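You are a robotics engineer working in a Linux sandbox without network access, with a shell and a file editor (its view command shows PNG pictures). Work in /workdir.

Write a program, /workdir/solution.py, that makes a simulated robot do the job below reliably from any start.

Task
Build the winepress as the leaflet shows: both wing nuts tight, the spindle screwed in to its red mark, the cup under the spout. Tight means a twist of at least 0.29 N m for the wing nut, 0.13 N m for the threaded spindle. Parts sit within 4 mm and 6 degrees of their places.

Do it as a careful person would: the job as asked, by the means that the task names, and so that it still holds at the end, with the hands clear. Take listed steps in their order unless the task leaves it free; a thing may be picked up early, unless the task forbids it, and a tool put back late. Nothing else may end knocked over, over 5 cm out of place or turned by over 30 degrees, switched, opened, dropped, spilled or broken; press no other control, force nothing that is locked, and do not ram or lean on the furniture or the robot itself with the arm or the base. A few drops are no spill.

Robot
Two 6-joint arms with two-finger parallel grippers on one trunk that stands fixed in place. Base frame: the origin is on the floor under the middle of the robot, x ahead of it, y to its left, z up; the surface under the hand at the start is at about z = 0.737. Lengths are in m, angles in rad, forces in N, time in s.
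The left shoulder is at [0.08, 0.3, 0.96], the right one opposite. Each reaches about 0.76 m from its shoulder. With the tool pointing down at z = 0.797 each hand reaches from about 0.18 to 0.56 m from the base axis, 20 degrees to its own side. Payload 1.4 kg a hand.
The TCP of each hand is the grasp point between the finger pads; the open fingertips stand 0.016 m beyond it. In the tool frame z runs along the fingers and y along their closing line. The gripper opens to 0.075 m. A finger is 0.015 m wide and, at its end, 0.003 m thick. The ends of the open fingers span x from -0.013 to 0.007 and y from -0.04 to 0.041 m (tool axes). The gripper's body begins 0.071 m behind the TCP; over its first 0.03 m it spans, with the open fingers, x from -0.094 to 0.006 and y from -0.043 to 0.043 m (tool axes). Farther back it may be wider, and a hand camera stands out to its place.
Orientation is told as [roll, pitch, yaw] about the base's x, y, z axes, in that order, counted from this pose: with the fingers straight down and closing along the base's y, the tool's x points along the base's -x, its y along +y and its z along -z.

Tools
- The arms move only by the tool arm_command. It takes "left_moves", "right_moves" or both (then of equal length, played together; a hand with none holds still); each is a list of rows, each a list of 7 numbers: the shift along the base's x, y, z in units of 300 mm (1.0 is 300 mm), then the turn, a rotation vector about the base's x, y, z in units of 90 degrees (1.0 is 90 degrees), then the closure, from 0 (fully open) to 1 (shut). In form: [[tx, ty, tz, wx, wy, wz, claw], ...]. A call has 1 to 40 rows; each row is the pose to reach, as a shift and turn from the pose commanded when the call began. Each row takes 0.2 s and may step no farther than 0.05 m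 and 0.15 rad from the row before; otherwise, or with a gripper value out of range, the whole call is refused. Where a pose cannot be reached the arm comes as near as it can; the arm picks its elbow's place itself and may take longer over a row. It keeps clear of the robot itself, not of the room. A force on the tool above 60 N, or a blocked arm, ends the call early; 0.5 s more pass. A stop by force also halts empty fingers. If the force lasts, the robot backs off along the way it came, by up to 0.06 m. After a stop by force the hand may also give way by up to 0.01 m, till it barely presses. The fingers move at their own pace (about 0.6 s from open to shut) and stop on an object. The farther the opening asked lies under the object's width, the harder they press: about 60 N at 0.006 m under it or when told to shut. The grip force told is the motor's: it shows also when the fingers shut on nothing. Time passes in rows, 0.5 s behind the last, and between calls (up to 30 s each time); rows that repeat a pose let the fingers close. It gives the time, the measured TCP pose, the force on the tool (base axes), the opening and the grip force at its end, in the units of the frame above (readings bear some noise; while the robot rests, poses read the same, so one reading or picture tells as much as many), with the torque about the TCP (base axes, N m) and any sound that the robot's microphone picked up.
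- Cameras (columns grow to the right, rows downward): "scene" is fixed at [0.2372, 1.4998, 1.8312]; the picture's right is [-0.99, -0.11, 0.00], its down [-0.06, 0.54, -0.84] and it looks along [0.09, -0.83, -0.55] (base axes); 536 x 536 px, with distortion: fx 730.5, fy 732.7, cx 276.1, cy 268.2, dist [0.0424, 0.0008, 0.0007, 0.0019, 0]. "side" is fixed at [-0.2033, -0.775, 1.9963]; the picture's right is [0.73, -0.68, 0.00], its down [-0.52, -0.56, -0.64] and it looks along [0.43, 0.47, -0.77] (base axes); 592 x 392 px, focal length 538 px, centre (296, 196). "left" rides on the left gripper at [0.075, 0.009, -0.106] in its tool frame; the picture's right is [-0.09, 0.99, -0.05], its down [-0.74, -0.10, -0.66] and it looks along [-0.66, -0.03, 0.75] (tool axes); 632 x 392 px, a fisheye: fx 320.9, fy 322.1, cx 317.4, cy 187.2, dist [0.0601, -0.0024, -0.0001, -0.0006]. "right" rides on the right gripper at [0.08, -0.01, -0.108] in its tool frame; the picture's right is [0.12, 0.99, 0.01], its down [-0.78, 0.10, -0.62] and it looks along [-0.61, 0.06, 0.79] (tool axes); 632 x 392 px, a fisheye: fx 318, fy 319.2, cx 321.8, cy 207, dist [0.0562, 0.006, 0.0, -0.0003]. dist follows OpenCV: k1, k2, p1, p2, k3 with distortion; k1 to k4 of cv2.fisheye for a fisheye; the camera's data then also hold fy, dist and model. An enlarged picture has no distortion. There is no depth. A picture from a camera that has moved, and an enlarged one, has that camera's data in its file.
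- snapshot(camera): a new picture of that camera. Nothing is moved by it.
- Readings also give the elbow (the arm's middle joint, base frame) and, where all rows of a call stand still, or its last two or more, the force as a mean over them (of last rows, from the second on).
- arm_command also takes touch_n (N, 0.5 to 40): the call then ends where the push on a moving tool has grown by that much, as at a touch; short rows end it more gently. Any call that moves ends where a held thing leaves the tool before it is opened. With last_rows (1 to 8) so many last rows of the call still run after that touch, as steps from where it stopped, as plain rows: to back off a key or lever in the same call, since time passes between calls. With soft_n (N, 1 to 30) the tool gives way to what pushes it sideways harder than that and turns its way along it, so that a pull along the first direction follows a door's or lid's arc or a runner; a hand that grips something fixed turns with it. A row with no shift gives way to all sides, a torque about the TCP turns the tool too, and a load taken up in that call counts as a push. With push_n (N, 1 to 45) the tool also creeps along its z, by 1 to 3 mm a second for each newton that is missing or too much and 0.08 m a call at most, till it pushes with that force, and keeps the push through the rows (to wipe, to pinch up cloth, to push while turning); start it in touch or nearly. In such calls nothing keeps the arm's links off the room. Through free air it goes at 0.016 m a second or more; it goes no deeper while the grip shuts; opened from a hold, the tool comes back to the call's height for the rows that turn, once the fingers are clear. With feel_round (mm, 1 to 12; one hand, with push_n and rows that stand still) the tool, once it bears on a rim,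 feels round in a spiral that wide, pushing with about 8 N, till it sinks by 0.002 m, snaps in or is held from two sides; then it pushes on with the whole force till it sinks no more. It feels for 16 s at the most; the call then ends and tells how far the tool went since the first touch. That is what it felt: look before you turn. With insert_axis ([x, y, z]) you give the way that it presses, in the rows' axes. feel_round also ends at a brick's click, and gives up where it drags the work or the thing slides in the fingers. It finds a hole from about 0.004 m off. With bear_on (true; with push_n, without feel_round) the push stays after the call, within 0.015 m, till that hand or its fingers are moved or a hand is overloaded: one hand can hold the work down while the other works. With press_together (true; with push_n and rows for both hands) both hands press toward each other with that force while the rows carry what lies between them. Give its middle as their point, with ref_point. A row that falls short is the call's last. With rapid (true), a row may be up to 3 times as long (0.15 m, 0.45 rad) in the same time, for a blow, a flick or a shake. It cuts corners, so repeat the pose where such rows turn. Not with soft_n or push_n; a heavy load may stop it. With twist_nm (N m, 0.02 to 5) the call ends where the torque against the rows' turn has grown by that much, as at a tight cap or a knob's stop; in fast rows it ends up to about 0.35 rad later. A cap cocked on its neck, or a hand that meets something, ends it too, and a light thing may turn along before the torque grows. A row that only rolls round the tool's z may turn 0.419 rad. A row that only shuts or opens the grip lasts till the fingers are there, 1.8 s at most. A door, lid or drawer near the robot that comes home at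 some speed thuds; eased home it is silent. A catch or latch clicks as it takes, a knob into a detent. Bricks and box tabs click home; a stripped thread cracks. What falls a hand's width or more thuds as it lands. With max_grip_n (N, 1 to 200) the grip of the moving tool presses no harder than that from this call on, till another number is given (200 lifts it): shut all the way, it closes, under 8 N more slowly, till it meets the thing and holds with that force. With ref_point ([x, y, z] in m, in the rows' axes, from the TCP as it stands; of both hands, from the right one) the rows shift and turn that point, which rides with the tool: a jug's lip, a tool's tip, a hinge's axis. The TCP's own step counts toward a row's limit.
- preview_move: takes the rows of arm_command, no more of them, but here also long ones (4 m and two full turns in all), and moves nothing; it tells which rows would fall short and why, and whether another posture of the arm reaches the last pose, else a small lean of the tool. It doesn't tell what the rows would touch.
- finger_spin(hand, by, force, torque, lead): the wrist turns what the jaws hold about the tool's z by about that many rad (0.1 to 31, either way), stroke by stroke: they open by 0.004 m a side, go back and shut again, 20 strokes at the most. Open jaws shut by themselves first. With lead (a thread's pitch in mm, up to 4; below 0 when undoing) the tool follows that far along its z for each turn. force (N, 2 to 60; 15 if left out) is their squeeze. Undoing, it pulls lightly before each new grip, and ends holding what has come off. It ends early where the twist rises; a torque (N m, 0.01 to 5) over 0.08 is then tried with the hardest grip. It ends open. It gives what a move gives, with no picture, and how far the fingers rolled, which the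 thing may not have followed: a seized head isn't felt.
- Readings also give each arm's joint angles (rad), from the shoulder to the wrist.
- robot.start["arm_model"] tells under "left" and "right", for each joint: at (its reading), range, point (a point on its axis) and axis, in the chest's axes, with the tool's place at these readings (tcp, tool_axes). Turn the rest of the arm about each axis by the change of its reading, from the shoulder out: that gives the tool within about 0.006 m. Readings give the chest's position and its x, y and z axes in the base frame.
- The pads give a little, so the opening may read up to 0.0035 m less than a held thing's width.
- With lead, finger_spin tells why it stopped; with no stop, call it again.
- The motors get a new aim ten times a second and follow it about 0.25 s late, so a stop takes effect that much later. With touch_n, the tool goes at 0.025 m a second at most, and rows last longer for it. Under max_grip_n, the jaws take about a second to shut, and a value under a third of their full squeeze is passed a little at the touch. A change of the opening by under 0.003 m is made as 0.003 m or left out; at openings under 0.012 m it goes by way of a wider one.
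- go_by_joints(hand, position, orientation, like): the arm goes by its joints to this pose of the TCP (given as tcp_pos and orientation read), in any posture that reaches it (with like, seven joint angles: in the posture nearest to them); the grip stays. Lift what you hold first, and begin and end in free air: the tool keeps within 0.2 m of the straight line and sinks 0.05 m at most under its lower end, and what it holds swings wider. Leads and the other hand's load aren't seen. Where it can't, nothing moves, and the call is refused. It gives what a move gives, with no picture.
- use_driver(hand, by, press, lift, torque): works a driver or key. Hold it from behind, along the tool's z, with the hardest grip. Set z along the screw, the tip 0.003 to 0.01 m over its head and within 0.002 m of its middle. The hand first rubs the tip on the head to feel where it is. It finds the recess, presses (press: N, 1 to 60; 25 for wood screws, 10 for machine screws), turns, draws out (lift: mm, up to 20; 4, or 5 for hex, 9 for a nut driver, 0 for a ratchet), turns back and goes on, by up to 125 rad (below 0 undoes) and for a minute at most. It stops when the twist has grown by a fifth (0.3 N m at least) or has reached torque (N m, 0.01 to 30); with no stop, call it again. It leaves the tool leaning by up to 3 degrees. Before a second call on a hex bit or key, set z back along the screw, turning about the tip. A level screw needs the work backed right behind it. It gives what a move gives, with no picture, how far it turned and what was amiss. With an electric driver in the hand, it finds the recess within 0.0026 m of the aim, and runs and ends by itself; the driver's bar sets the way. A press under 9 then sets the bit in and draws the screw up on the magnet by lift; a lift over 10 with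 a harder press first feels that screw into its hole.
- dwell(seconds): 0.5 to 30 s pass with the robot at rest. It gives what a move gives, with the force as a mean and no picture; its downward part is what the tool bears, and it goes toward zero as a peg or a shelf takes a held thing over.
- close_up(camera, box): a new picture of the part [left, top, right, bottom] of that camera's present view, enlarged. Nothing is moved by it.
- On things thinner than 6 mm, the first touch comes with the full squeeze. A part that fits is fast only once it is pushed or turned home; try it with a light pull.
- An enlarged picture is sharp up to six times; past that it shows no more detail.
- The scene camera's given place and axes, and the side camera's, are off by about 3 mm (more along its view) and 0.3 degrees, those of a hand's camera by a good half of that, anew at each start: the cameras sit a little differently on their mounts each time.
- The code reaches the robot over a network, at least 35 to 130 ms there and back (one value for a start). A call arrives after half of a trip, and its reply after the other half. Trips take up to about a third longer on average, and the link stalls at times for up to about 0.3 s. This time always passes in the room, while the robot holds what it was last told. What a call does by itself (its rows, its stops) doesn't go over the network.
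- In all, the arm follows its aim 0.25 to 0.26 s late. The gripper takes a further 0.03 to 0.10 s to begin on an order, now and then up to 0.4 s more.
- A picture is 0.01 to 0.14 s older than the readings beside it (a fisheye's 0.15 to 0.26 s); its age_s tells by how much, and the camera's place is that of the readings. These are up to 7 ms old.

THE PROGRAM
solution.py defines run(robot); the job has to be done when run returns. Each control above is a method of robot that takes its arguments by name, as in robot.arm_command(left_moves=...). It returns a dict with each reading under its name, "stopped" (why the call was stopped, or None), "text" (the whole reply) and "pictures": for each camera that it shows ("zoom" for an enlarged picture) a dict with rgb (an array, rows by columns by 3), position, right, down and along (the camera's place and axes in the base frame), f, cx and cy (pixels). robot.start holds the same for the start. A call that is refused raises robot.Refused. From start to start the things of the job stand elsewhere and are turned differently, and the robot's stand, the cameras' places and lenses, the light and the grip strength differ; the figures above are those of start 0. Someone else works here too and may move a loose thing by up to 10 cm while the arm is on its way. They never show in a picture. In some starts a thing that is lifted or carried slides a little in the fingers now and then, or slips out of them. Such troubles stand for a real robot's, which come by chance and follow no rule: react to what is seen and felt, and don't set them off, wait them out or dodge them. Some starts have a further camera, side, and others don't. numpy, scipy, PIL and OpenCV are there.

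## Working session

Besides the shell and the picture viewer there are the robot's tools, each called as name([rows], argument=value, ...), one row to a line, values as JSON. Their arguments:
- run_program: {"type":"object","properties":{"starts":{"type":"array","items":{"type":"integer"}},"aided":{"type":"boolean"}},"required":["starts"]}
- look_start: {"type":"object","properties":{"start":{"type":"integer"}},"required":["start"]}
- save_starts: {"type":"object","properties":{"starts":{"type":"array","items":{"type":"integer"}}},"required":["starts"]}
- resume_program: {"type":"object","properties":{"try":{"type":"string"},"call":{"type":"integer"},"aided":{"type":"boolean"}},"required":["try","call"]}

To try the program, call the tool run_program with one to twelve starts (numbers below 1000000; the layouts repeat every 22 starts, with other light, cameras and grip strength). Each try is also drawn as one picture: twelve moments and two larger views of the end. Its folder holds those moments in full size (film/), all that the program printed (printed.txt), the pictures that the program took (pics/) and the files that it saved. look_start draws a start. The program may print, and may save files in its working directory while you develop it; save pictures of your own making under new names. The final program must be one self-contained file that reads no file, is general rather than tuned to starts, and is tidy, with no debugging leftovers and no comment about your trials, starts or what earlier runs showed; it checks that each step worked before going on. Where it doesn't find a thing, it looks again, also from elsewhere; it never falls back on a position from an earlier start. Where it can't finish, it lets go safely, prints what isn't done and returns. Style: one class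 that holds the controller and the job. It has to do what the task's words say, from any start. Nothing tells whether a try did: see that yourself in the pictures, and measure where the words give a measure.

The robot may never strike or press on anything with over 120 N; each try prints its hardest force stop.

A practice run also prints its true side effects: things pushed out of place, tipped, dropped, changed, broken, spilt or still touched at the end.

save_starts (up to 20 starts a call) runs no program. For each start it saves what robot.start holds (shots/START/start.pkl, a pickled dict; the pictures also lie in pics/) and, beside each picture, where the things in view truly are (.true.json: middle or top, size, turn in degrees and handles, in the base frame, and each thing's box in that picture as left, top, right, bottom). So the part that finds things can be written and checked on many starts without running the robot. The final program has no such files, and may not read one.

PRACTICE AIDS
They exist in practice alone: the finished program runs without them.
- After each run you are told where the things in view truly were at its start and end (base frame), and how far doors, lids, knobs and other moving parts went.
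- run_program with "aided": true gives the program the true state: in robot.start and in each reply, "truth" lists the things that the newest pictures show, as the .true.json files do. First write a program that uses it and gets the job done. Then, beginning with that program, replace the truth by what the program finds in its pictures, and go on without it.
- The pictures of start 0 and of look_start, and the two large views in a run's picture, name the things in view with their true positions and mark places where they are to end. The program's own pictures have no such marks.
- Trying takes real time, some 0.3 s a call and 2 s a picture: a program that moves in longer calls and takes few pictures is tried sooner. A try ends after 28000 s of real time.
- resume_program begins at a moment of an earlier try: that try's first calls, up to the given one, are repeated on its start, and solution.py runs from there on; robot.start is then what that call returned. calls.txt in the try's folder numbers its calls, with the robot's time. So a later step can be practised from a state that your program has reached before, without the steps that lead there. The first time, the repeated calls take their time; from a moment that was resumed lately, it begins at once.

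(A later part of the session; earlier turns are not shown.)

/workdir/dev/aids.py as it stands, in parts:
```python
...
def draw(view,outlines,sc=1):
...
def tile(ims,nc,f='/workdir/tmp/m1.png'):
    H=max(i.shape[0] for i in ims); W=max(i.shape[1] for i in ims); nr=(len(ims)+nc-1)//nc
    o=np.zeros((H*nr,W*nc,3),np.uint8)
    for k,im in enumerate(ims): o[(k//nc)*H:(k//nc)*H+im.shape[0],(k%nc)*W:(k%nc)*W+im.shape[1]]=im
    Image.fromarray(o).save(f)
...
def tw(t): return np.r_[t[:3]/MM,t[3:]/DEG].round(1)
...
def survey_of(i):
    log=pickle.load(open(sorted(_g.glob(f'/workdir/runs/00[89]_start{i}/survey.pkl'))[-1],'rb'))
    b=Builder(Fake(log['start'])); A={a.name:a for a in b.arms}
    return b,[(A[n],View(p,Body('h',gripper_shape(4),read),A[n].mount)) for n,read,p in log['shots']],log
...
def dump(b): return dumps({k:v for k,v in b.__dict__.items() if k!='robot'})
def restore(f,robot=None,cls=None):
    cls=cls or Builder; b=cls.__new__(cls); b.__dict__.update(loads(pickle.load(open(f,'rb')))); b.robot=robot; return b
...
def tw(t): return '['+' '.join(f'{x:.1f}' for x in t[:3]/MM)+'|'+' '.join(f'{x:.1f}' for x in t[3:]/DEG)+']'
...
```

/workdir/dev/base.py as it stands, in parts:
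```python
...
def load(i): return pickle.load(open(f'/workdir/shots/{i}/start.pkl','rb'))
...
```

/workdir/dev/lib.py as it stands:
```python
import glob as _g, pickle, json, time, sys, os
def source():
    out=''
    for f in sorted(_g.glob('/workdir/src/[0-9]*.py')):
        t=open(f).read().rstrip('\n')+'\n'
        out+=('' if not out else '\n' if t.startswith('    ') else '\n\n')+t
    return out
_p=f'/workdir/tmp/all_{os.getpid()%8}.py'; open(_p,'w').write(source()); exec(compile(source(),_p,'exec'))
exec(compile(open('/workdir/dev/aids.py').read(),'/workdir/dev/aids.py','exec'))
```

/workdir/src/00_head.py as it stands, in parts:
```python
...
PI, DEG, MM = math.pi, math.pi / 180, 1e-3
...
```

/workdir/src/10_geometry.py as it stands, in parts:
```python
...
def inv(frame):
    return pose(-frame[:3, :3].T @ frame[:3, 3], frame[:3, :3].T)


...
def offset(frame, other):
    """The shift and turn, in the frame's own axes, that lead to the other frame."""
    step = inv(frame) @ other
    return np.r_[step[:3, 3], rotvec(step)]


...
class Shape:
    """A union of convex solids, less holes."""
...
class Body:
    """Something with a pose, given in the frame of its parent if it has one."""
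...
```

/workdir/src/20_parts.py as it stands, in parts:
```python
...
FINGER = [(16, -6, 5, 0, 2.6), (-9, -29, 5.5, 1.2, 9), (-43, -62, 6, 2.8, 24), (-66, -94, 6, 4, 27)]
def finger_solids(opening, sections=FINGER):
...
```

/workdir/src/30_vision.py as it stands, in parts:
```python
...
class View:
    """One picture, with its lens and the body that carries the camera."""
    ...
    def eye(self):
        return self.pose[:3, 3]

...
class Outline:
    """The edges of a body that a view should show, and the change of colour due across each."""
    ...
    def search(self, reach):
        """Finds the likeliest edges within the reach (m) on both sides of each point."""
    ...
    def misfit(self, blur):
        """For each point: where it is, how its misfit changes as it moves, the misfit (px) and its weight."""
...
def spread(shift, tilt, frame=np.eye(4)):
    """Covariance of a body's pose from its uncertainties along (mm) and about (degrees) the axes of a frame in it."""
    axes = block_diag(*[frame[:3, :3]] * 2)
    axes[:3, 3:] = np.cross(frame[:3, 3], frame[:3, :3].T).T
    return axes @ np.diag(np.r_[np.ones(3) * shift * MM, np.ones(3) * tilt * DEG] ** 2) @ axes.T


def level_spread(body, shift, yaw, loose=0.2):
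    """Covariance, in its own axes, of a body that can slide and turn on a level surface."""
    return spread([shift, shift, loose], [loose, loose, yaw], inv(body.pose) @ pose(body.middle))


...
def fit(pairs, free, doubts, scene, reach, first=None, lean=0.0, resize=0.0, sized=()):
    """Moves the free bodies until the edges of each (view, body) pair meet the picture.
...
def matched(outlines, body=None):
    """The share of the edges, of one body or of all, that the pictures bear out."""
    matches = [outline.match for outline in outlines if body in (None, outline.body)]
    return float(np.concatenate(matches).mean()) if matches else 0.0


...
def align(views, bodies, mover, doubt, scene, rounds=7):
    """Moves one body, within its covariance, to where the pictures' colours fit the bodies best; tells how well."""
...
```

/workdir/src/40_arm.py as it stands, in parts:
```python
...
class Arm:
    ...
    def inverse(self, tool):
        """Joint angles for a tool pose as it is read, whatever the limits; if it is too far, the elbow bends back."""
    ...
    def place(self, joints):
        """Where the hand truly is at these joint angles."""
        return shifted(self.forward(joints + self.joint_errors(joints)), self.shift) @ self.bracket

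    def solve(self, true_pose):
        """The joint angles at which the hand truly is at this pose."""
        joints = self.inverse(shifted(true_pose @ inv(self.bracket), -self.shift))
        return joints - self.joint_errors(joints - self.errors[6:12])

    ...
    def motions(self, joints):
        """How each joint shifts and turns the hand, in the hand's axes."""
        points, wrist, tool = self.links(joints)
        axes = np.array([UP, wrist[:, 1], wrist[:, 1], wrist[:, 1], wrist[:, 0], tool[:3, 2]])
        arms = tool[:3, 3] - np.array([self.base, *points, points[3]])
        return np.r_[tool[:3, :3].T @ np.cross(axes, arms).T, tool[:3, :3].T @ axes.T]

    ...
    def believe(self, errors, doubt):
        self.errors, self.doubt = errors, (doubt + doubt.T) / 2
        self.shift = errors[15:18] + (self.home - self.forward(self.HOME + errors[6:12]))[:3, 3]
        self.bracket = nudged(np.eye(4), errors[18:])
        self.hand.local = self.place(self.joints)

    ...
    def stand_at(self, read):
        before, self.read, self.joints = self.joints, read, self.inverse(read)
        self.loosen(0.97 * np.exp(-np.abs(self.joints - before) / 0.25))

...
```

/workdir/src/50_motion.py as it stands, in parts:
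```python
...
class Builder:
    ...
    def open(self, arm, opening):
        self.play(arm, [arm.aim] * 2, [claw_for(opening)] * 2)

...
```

run_program(starts=[13,12,11])

```text
start 13: the program ran to its end; ended at 140 s after 86 calls; force stops 0; side effects: none; picture: runs/011_start13/film.png
truly, at the start (base frame, m): slotted foot ring middle [0.658, -0.249, 0.75], turned 41.0 degrees; beech stave middle [0.344, 0.292, 0.783], turned -180.0 degrees; beech stave middle [0.344, 0.248, 0.783], turned -180.0 degrees; beech stave middle [0.344, 0.204, 0.783], turned -180.0 degrees; beech stave middle [0.345, 0.161, 0.783], turned -180.0 degrees; beech stave middle [0.345, 0.117, 0.783], turned -180.0 degrees; beech stave middle [0.402, 0.292, 0.783], turned -180.0 degrees; beech stave middle [0.402, 0.248, 0.783], turned -180.0 degrees; beech stave middle [0.403, 0.205, 0.783], turned -180.0 degrees; beech stave middle [0.403, 0.161, 0.783], turned -3.0 degrees; beech stave middle [0.403, 0.117, 0.783], turned -180.0 degrees; grooved top ring middle [0.592, 0.184, 0.749], turned -30.0 degrees; pressing plate middle [0.546, 0.364, 0.77], turned 73.0 degrees; cross beam middle [0.459, -0.326, 0.753], turned -115.0 degrees; juice cup middle [0.3, -0.005, 0.762], turned -94.0 degrees; wing nut middle [0.313, -0.228, 0.748], turned -15.0 degrees
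truly, at the end (base frame, m): slotted foot ring middle [0.658, -0.249, 0.75], turned 41.0 degrees; beech stave middle [0.344, 0.292, 0.783], turned -180.0 degrees; beech stave middle [0.344, 0.248, 0.783], turned -180.0 degrees; beech stave middle [0.344, 0.204, 0.783], turned -180.0 degrees; beech stave middle [0.345, 0.161, 0.783], turned -180.0 degrees; beech stave middle [0.345, 0.117, 0.783], turned -180.0 degrees; beech stave middle [0.402, 0.292, 0.783], turned -180.0 degrees; beech stave middle [0.402, 0.248, 0.783], turned -180.0 degrees; beech stave middle [0.403, 0.205, 0.783], turned -180.0 degrees; beech stave middle [0.403, 0.161, 0.783], turned -3.0 degrees; beech stave middle [0.403, 0.117, 0.783], turned -180.0 degrees; grooved top ring middle [0.592, 0.184, 0.749], turned -30.0 degrees; pressing plate middle [0.546, 0.364, 0.77], turned 73.0 degrees; cross beam middle [0.459, -0.326, 0.753], turned -115.0 degrees; juice cup middle [0.3, -0.005, 0.762], turned -94.0 degrees; wing nut middle [0.313, -0.228, 0.748], turned -15.0 degrees
press 10 [0.51, -0.042, 0.736] 0.98
leaflet 1.2; full rack 1.41; foot ring 1.37; top ring 1.52; beam 1.53; plate 1.26; block 1.48; cup 1.21 0.64; wing nut 1.4; wing nut 1.01; spindle 1.17 0.82; ## surveyed: call 26 t=33.0

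start 12: the program ran to its end; ended at 134 s after 85 calls; force stops 0; side effects: none; picture: runs/011_start12/film.png
truly, at the start (base frame, m): slotted foot ring middle [0.525, 0.188, 0.754], turned 144.0 degrees; beech stave middle [0.287, 0.385, 0.788], turned -15.0 degrees; beech stave middle [0.275, 0.343, 0.788], turned 163.0 degrees; beech stave middle [0.262, 0.301, 0.788], turned 163.0 degrees; beech stave middle [0.25, 0.259, 0.788], turned 163.0 degrees; beech stave middle [0.237, 0.217, 0.788], turned 163.0 degrees; beech stave middle [0.344, 0.369, 0.788], turned 163.0 degrees; beech stave middle [0.331, 0.326, 0.788], turned 166.0 degrees; beech stave middle [0.319, 0.284, 0.788], turned 163.0 degrees; beech stave middle [0.306, 0.242, 0.788], turned 163.0 degrees; beech stave middle [0.294, 0.2, 0.788], turned 163.0 degrees; grooved top ring middle [0.655, -0.172, 0.753], turned -92.0 degrees; pressing plate middle [0.483, 0.38, 0.775], turned -4.0 degrees; cross beam middle [0.429, -0.283, 0.757], turned -53.0 degrees; juice cup middle [0.275, -0.17, 0.766], turned -134.0 degrees; wing nut middle [0.247, -0.393, 0.753], turned 88.0 degrees
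truly, at the end (base frame, m): slotted foot ring middle [0.525, 0.188, 0.754], turned 144.0 degrees; beech stave middle [0.287, 0.385, 0.788], turned -15.0 degrees; beech stave middle [0.275, 0.343, 0.788], turned 163.0 degrees; beech stave middle [0.262, 0.301, 0.788], turned 163.0 degrees; beech stave middle [0.25, 0.259, 0.788], turned 163.0 degrees; beech stave middle [0.237, 0.217, 0.788], turned 163.0 degrees; beech stave middle [0.344, 0.369, 0.788], turned 163.0 degrees; beech stave middle [0.331, 0.326, 0.788], turned 166.0 degrees; beech stave middle [0.319, 0.284, 0.788], turned 163.0 degrees; beech stave middle [0.306, 0.242, 0.788], turned 163.0 degrees; beech stave middle [0.294, 0.2, 0.788], turned 163.0 degrees; grooved top ring middle [0.655, -0.172, 0.753], turned -92.0 degrees; pressing plate middle [0.483, 0.38, 0.775], turned -4.0 degrees; cross beam middle [0.429, -0.283, 0.757], turned -53.0 degrees; juice cup middle [0.275, -0.17, 0.766], turned -134.0 degrees; wing nut middle [0.247, -0.393, 0.753], turned 88.0 degrees
press 10 [0.456, -0.035, 0.742] 0.98
leaflet 1.34; full rack 1.43; foot ring 1.46; top ring 1.6; beam 1.5; plate 1.38; block 1.49; cup 1.31; wing nut 1.34; wing nut 1.14; spindle 0.87 0.57; ## surveyed: call 26 t=31.5

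start 11: the program ran to its end; ended at 133 s after 84 calls; force stops 0; side effects: none; picture: runs/011_start11/film.png
truly, at the start (base frame, m): slotted foot ring middle [0.686, -0.266, 0.756], turned 14.0 degrees; beech stave middle [0.329, 0.3, 0.79], turned -174.0 degrees; beech stave middle [0.334, 0.256, 0.79], turned -174.0 degrees; beech stave middle [0.338, 0.211, 0.79], turned 6.0 degrees; beech stave middle [0.343, 0.167, 0.79], turned -174.0 degrees; beech stave middle [0.348, 0.123, 0.79], turned -174.0 degrees; beech stave middle [0.388, 0.306, 0.79], turned -174.0 degrees; beech stave middle [0.393, 0.262, 0.79], turned -174.0 degrees; beech stave middle [0.397, 0.217, 0.79], turned -174.0 degrees; beech stave middle [0.402, 0.173, 0.79], turned -174.0 degrees; beech stave middle [0.406, 0.129, 0.79], turned -174.0 degrees; grooved top ring middle [0.587, 0.188, 0.755], turned -30.0 degrees; pressing plate middle [0.513, 0.397, 0.776], turned -95.0 degrees; cross beam middle [0.611, -0.477, 0.759], turned -166.0 degrees; juice cup middle [0.317, -0.001, 0.768], turned 72.0 degrees; wing nut middle [0.348, -0.109, 0.753], turned -83.0 degrees
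truly, at the end (base frame, m): slotted foot ring middle [0.686, -0.266, 0.756], turned 14.0 degrees; beech stave middle [0.329, 0.3, 0.79], turned -174.0 degrees; beech stave middle [0.334, 0.256, 0.79], turned -174.0 degrees; beech stave middle [0.338, 0.211, 0.79], turned 6.0 degrees; beech stave middle [0.343, 0.167, 0.79], turned -174.0 degrees; beech stave middle [0.348, 0.123, 0.79], turned -174.0 degrees; beech stave middle [0.388, 0.306, 0.79], turned -174.0 degrees; beech stave middle [0.393, 0.262, 0.79], turned -174.0 degrees; beech stave middle [0.397, 0.217, 0.79], turned -174.0 degrees; beech stave middle [0.402, 0.173, 0.79], turned -174.0 degrees; beech stave middle [0.406, 0.129, 0.79], turned -174.0 degrees; grooved top ring middle [0.587, 0.188, 0.755], turned -30.0 degrees; pressing plate middle [0.513, 0.397, 0.776], turned -95.0 degrees; cross beam middle [0.611, -0.477, 0.759], turned -166.0 degrees; juice cup middle [0.317, -0.001, 0.768], turned 72.0 degrees; wing nut middle [0.348, -0.109, 0.753], turned -83.0 degrees
press 10 [0.535, -0.08, 0.745] 0.988
leaflet 0.73 0.53; full rack 1.48; foot ring 1.36; top ring 1.62; beam 1.24; plate 1.39; block 1.38 0.6; cup 1.25 0.77; wing nut 1.44; wing nut 1.38; spindle 1.13 0.94; ## surveyed: call 26 t=31.6
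```

```bash
cd /workdir && cat > dev/c1.py <<'E'
exec(open('/workdir/dev/lib.py').read())
D={}
for i in (11,12,13):
    d=f'runs/011_start{i}/'; b=restore(d+'cp_26.pkl'); A={a.name:a for a in b.arms}
    for n,read,ja,qc,p in pickle.load(open(d+'cal.pkl','rb')):
        a=A[n]; a.stand_at(read); h0=a.hand.pose; v=View(p,a.hand,a.mount); bodies=[x for x in b.things if x.name in('press','rack','foot ring','top ring','beam','plate','cup')]
        align([v],[b.press],a.hand,spread(6,1.5),b.scene)
        o,C=fit([(v,x) for x in bodies],[a.hand]+bodies[1:],[spread(8,2)]+[level_spread(x,3,2) for x in bodies[1:]],b.scene,0.01)
        if matched(o,b.press)>0.42: D.setdefault((i,n),[]).append((read,np.array(ja),qc,a.hand.pose,C[:6,:6],h0))
pickle.dump(D,open('tmp/cal.pkl','wb'))
for k,L in D.items():
    E=np.array([offset(x[5],x[3]) for x in L]); print(k,len(L),tw(E.std(0)),tw(np.abs(E).max(0)), np.array([np.delete(x[1],2)-[0,0,0,0,PI/2,0]-A[k[1]].inverse(x[0]) for x in L])[:2]*1e3)
E
python3 dev/c1.py; cat > dev/c2.py <<'E'
exec(open('/workdir/dev/lib.py').read())
from scipy.optimize import least_squares
D=pickle.load(open('tmp/cal.pkl','rb'))
for k,L in D.items():
    a={x.name:x for x in restore(f'runs/011_start{k[0]}/cp_26.pkl').arms}[k[1]]; e0=a.errors.copy()
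    for lab,sd in (('now',np.r_[.007,.004,.018,.06,.025,.045,.003,.004,.01,.001,.001,.002,[.0014]*3,[.003]*3]),('free',np.r_[.02,.02,.03,.1,.05,.05,.003,.004,.01,[.03]*3,[.03]*3,[.003]*3])):
        def res(x):
            a.believe(np.r_[np.zeros(6),x*sd],a.doubt); r=[]
            for read,ja,qc,T,C,h0 in L:
                q=a.inverse(read); M=a.motions(q); W=np.linalg.cholesky(np.linalg.inv(2*C+M@np.diag(a.PLAY**2)@M.T)).T; r.append(W@offset(a.place(q),T))
            return np.r_[np.concatenate(r),x]
        s=least_squares(res,e0[6:]/sd); res(s.x); E=np.array([offset(a.place(a.inverse(x[0])),x[3]) for x in L])
        print(k,lab,f'{2*s.cost/len(L)/6:.2f}',tw(E.std(0)),*[(s.x*sd*1e3)[i:j].round().astype(int) for i,j in((0,6),(6,9),(9,12),(12,15))],(a.shift*1e3).round())
E
python3 dev/c2.py
```

```text
(11, 'left') 14 [1.5 1.6 1.0|0.3 0.5 0.3] [3.9 4.0 3.8|0.9 0.7 0.8] [[1025.45   -1.51   -0.86   -0.17  -74.78 1461.68]
 [ 813.46   -0.96   -0.37    0.08 -998.72 2997.97]]
(11, 'right') 14 [1.8 1.9 0.8|0.4 0.3 0.3] [3.6 3.2 1.6|1.0 0.7 0.7] [[-1.16  0.78 -0.93 -0.3  -1.74 -0.85]
 [-0.12  1.55 -2.02  2.47 -0.58 -1.68]]
(12, 'left') 14 [2.1 1.9 1.2|0.3 0.4 0.2] [6.2 4.9 2.3|0.8 0.7 0.9] [[  408.27    -0.95    -0.14    -0.86 -1626.54   901.41]
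 [  586.15    -1.18     0.32    -0.81 -1899.57  1668.44]]
(12, 'right') 14 [2.3 1.7 1.2|0.4 0.5 0.3] [5.3 3.8 3.0|1.1 1.4 1.1] [[-0.63  0.23 -1.07  1.8  -1.88 -1.04]
 [ 0.7   1.48 -1.21  0.85  0.78  1.33]]
(13, 'left') 14 [3.6 2.1 2.0|0.4 0.3 0.3] [8.4 6.0 6.9|1.0 0.7 0.5] [[ 844.92   -2.06    0.81   -0.49 -252.05 -658.05]
 [1016.17    0.31   -0.67    0.06 -136.38 1442.26]]
(13, 'right') 14 [1.0 1.3 1.0|0.3 0.3 0.3] [1.9 2.6 3.9|0.6 0.6 0.7] [[ 1.56  2.24 -2.36  2.47  2.98  1.22]
 [-0.41 -0.6  -1.07  1.13  0.9  -0.14]]
(11, 'left') now 1.00 [1.2 0.9 0.9|0.3 0.2 0.4] [ -3   0   0  -4  -6 -17] [ 1  6 17] [-1  1 -2] [-1  0  2] [-2.  2. -1.]
(11, 'left') free 0.87 [1.2 1.0 0.9|0.3 0.2 0.4] [ -2   2   4  -2  -6 -15] [ 0  0 15] [-4  2 -2] [-1  0  3] [-3.  2. -1.]
(11, 'right') now 0.69 [1.0 0.8 0.9|0.3 0.2 0.3] [ 10  -4   1 -11  47  12] [ 1  6 16] [-1 -1  0] [0 0 0] [-4.  3. -1.]
(11, 'right') free 0.58 [1.0 0.9 0.9|0.3 0.2 0.3] [ 10  -9   6 -10  48  12] [ 3  3 15] [-2 -1  0] [-1  0  0] [-3.  3. -1.]
(12, 'left') now 0.81 [0.9 1.3 0.9|0.2 0.2 0.2] [ 3 -1  1 36 10 27] [ 1  0 15] [ 1  0 -2] [ 3 -1  0] [10. -0. -4.]
(12, 'left') free 0.69 [0.8 1.3 0.9|0.3 0.2 0.2] [ 2 -1  0 33 10 25] [ 0  2 16] [ 2  0 -2] [ 4 -1 -1] [10.  0. -4.]
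(12, 'right') now 1.10 [1.6 1.4 0.7|0.3 0.4 0.4] [ -6  -3   4   0  -5 -78] [ 1  2 13] [ 1 -1 -2] [ 1  0 -1] [ 2.  4. -2.]
(12, 'right') free 1.03 [1.6 1.4 0.7|0.3 0.4 0.4] [ -6  -4   5  -3  -4 -79] [ 1  3 16] [ 1 -1 -2] [ 1  0 -1] [ 2.  4. -2.]
(13, 'left') now 1.07 [1.2 1.4 0.9|0.2 0.2 0.3] [  6  -3 -18 141  35  -3] [-1  1  5] [-1  3  0] [4 0 0] [ 27.   7. -13.]
(13, 'left') free 0.76 [1.1 1.4 0.9|0.2 0.1 0.3] [  7  -3 -20 143  34  -1] [ 0 -1  5] [-2  4  1] [4 0 1] [ 26.   8. -12.]
(13, 'right') now 0.51 [0.6 0.7 0.9|0.1 0.2 0.3] [-12  -1   0 -68 -29  25] [2 1 6] [ 0 -1 -2] [0 0 2] [-16.  -2.  -0.]
(13, 'right') free 0.42 [0.5 0.7 0.9|0.1 0.2 0.3] [-12  -1  -1 -67 -29  24] [1 0 7] [ 0 -1 -2] [0 0 2] [-17.  -2.  -0.]
```

```bash
cd /workdir && cat > dev/f1.py <<'E'
exec(open('/workdir/dev/lib.py').read())
ims=[]
for i in (11,12,13):
    b,shots,log=survey_of(i)
    for a in b.arms:
        h=Body('h'); root=Body('root'); pairs=[]
        for p,op in [(log['start']['pictures'][a.name],75)]+[(v.picture,4) for x,v in shots if x is a][:3]:
            pairs.append((View(p,h,a.mount),Body('g',Shape(finger_solids(op)),parent=root)))
        o,C=fit(pairs[:1],[root],[spread(3,0.2)],[pairs[0][1]],0.005); print(i,a.name,tw(offset(np.eye(4),root.local)),round(matched(o),2),tw(np.sqrt(np.diag(C))[:6]))
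        if i==13: ims+=[draw(pairs[0][0],o,3)[450:1176,350:1550],draw(pairs[1][0],[Outline(*pairs[1],[pairs[1][1]])],3)[450:1176,650:1350]]
tile([np.hstack(ims[:2]),np.hstack(ims[2:])],1)
E
python3 dev/f1.py
```

```text
11 left [0.2 0.3 -4.2|-0.2 0.1 0.1] 0.44 [0.2 0.1 0.5|0.1 0.2 0.2]
11 right [0.2 0.5 -2.1|0.1 0.0 -0.1] 0.43 [0.2 0.1 0.5|0.1 0.2 0.2]
12 left [-3.8 1.2 -2.8|-0.1 0.1 0.0] 0.44 [0.2 0.1 0.6|0.1 0.2 0.2]
12 right [-1.2 0.1 -2.4|0.2 0.1 -0.1] 0.46 [0.2 0.1 0.5|0.1 0.2 0.2]
13 left [-3.2 -0.0 -2.5|-0.2 0.1 0.1] 0.42 [0.2 0.1 0.5|0.1 0.2 0.2]
13 right [0.1 0.5 -5.4|0.2 0.1 -0.0] 0.46 [0.2 0.1 0.5|0.1 0.2 0.2]
```

View /workdir/tmp/m1.png

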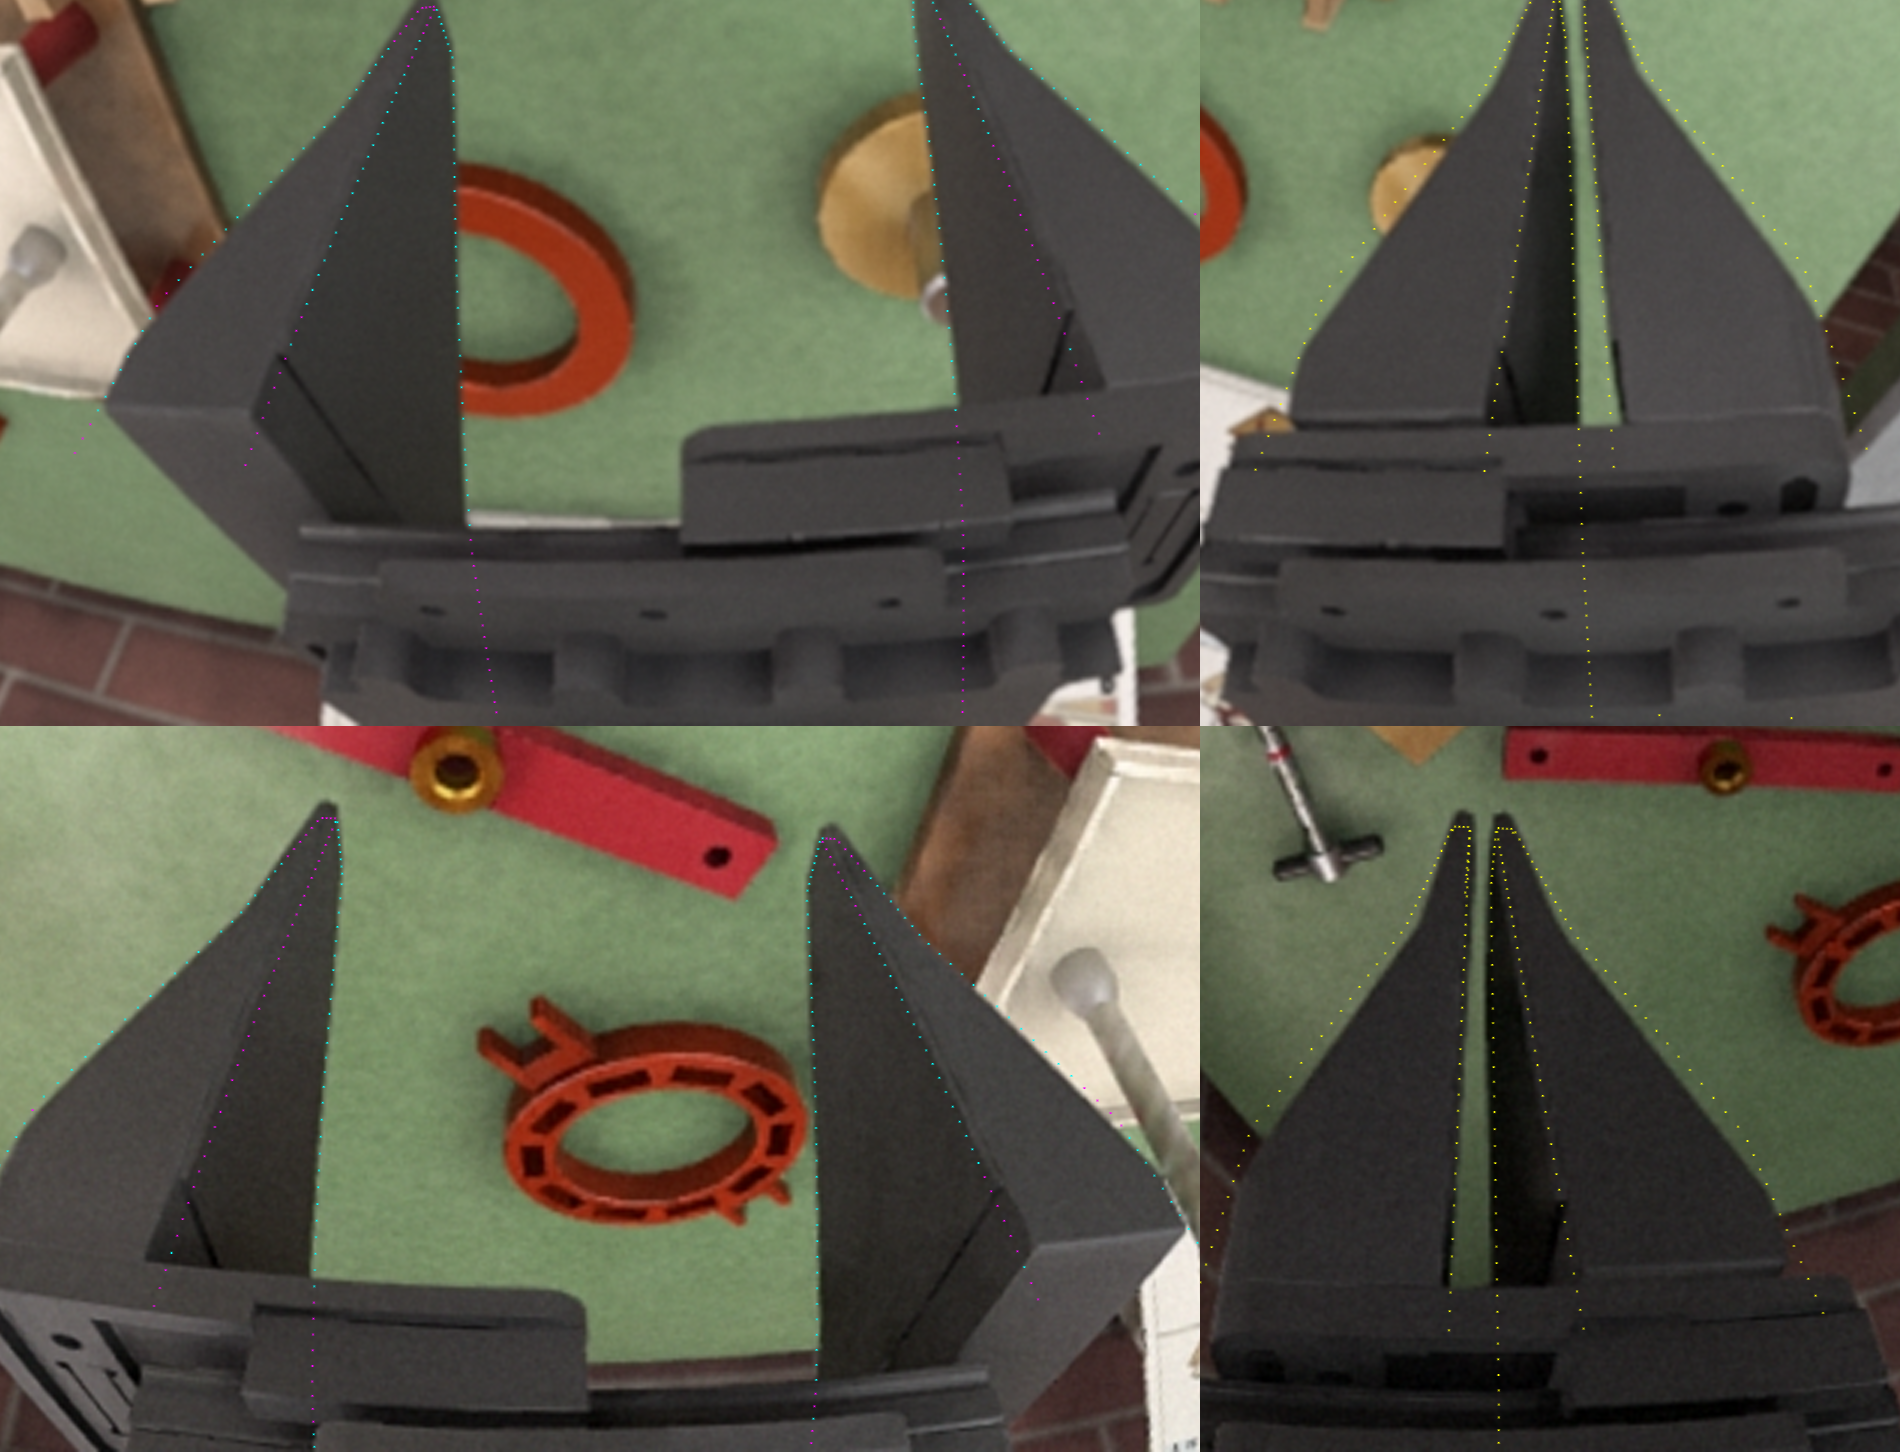

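```bash
cd /workdir && cat > dev/f2.py <<'E'
exec(open('/workdir/dev/lib.py').read())
Z=np.array([16,9,-9,-42,-54.]); F0=np.array(FINGER[::-1],float); F=np.c_[Z,np.array([np.interp(Z,F0[:,0],F0[:,c]) for c in range(1,5)]).T]; Fi=F.copy()
sets=[]
for i in range(14):
    b,shots,log=survey_of(i)
    for a in b.arms:
        h=Body('h'); sets.append((Body('root'),[(View(log['start']['pictures'][a.name],h,a.mount),74.9),(View([v for x,v in shots if x is a][1].picture,h,a.mount),3.75)]))
for it in range(6):
    S={op:Shape(finger_solids(op,[tuple(r) for r in F])) for op in (74.9,3.75)}; n=len(Z)*4; N=n+3*len(sets); H=np.zeros((N,N)); g=np.zeros(N); M=[]; keep=[]
    for si,(root,vs) in enumerate(sets):
        for v,op in vs:
            body=Body('g',S[op],parent=root); o=Outline(v,body,[body]); o.search([.004,.003,.002,.001,.001,.001][it]); pts,slope,miss,w=o.misfit([.0015,.001,.0006,.0004,.0003,.0003][it]); M.append(o.match.mean()); keep.append(o)
            L=o.local; W=np.array([np.interp(L[:,2],Z[::-1],e[::-1]) for e in np.eye(len(Z))]).T; val=W@F[:,1:]
            cx=np.abs(val[:,:2]-L[:,:1]).argmin(1); cy=2+np.abs(val[:,2:]+op/2-np.abs(L[:,1:2])).argmin(1)
            J=np.zeros((len(L),N)); r=np.arange(len(L))
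            for k in range(len(Z)): J[r,4*k+cx]+=W[:,k]*slope[:,0]*MM; J[r,4*k+cy]+=W[:,k]*slope[:,1]*np.sign(L[:,1])*MM
            J[:,n+3*si:n+3*si+3]=slope*MM; H+=J.T@(J*w[:,None]); g+=J.T@(miss*w)
    x=np.r_[(F-Fi)[:,1:].ravel(),np.concatenate([r.at/MM for r,_ in sets])]; P=np.diag(np.r_[[1/9]*n,[1/3]*(N-n)]); d=np.linalg.solve(H+P,g-P@x)
    F[:,1:]+=d[:n].reshape(-1,4)
    for si,(root,_) in enumerate(sets): root.local[:3,3]+=d[n+3*si:n+3*si+3]*MM
    T=np.array([r.at/MM for r,_ in sets]); print(np.mean(M).round(3),T.mean(0),T.std(0))
print(F); print(T[-6:])
tile([np.hstack([draw(o.view,[o],3)[400:1076,a:b] for o,a,b in zip(keep[k:k+2],(350,650),(1550,1350))]) for k in (54,)],1)
E
python3 dev/f2.py
```

```text
0.59 [ 0.05  0.27 -0.3 ] [0.57 0.37 0.9 ]
0.568 [ 0.08  0.47 -0.32] [0.93 0.67 1.37]
0.542 [ 0.07  0.59 -0.4 ] [1.18 0.86 1.76]
0.549 [ 0.05  0.66 -0.59] [1.33 0.95 2.02]
0.556 [ 0.04  0.68 -0.71] [1.4  0.99 2.16]
0.564 [ 0.03  0.7  -0.77] [1.43 1.01 2.22]
[[ 16.    -4.96   4.9    0.14   2.91]
 [  9.   -11.36   5.02  -0.14   4.22]
 [ -9.   -28.     5.16   0.72   7.08]
 [-42.   -57.5    5.59   2.71  20.18]
 [-54.   -80.15   5.76   3.42  24.83]]
[[ 1.72  0.41 -2.22]
 [ 1.55  0.44 -0.31]
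 [-2.34  1.17 -0.63]
 [ 0.29  0.03 -0.92]
 [-1.67  0.16 -0.85]
 [ 1.6   0.31 -3.87]]
```

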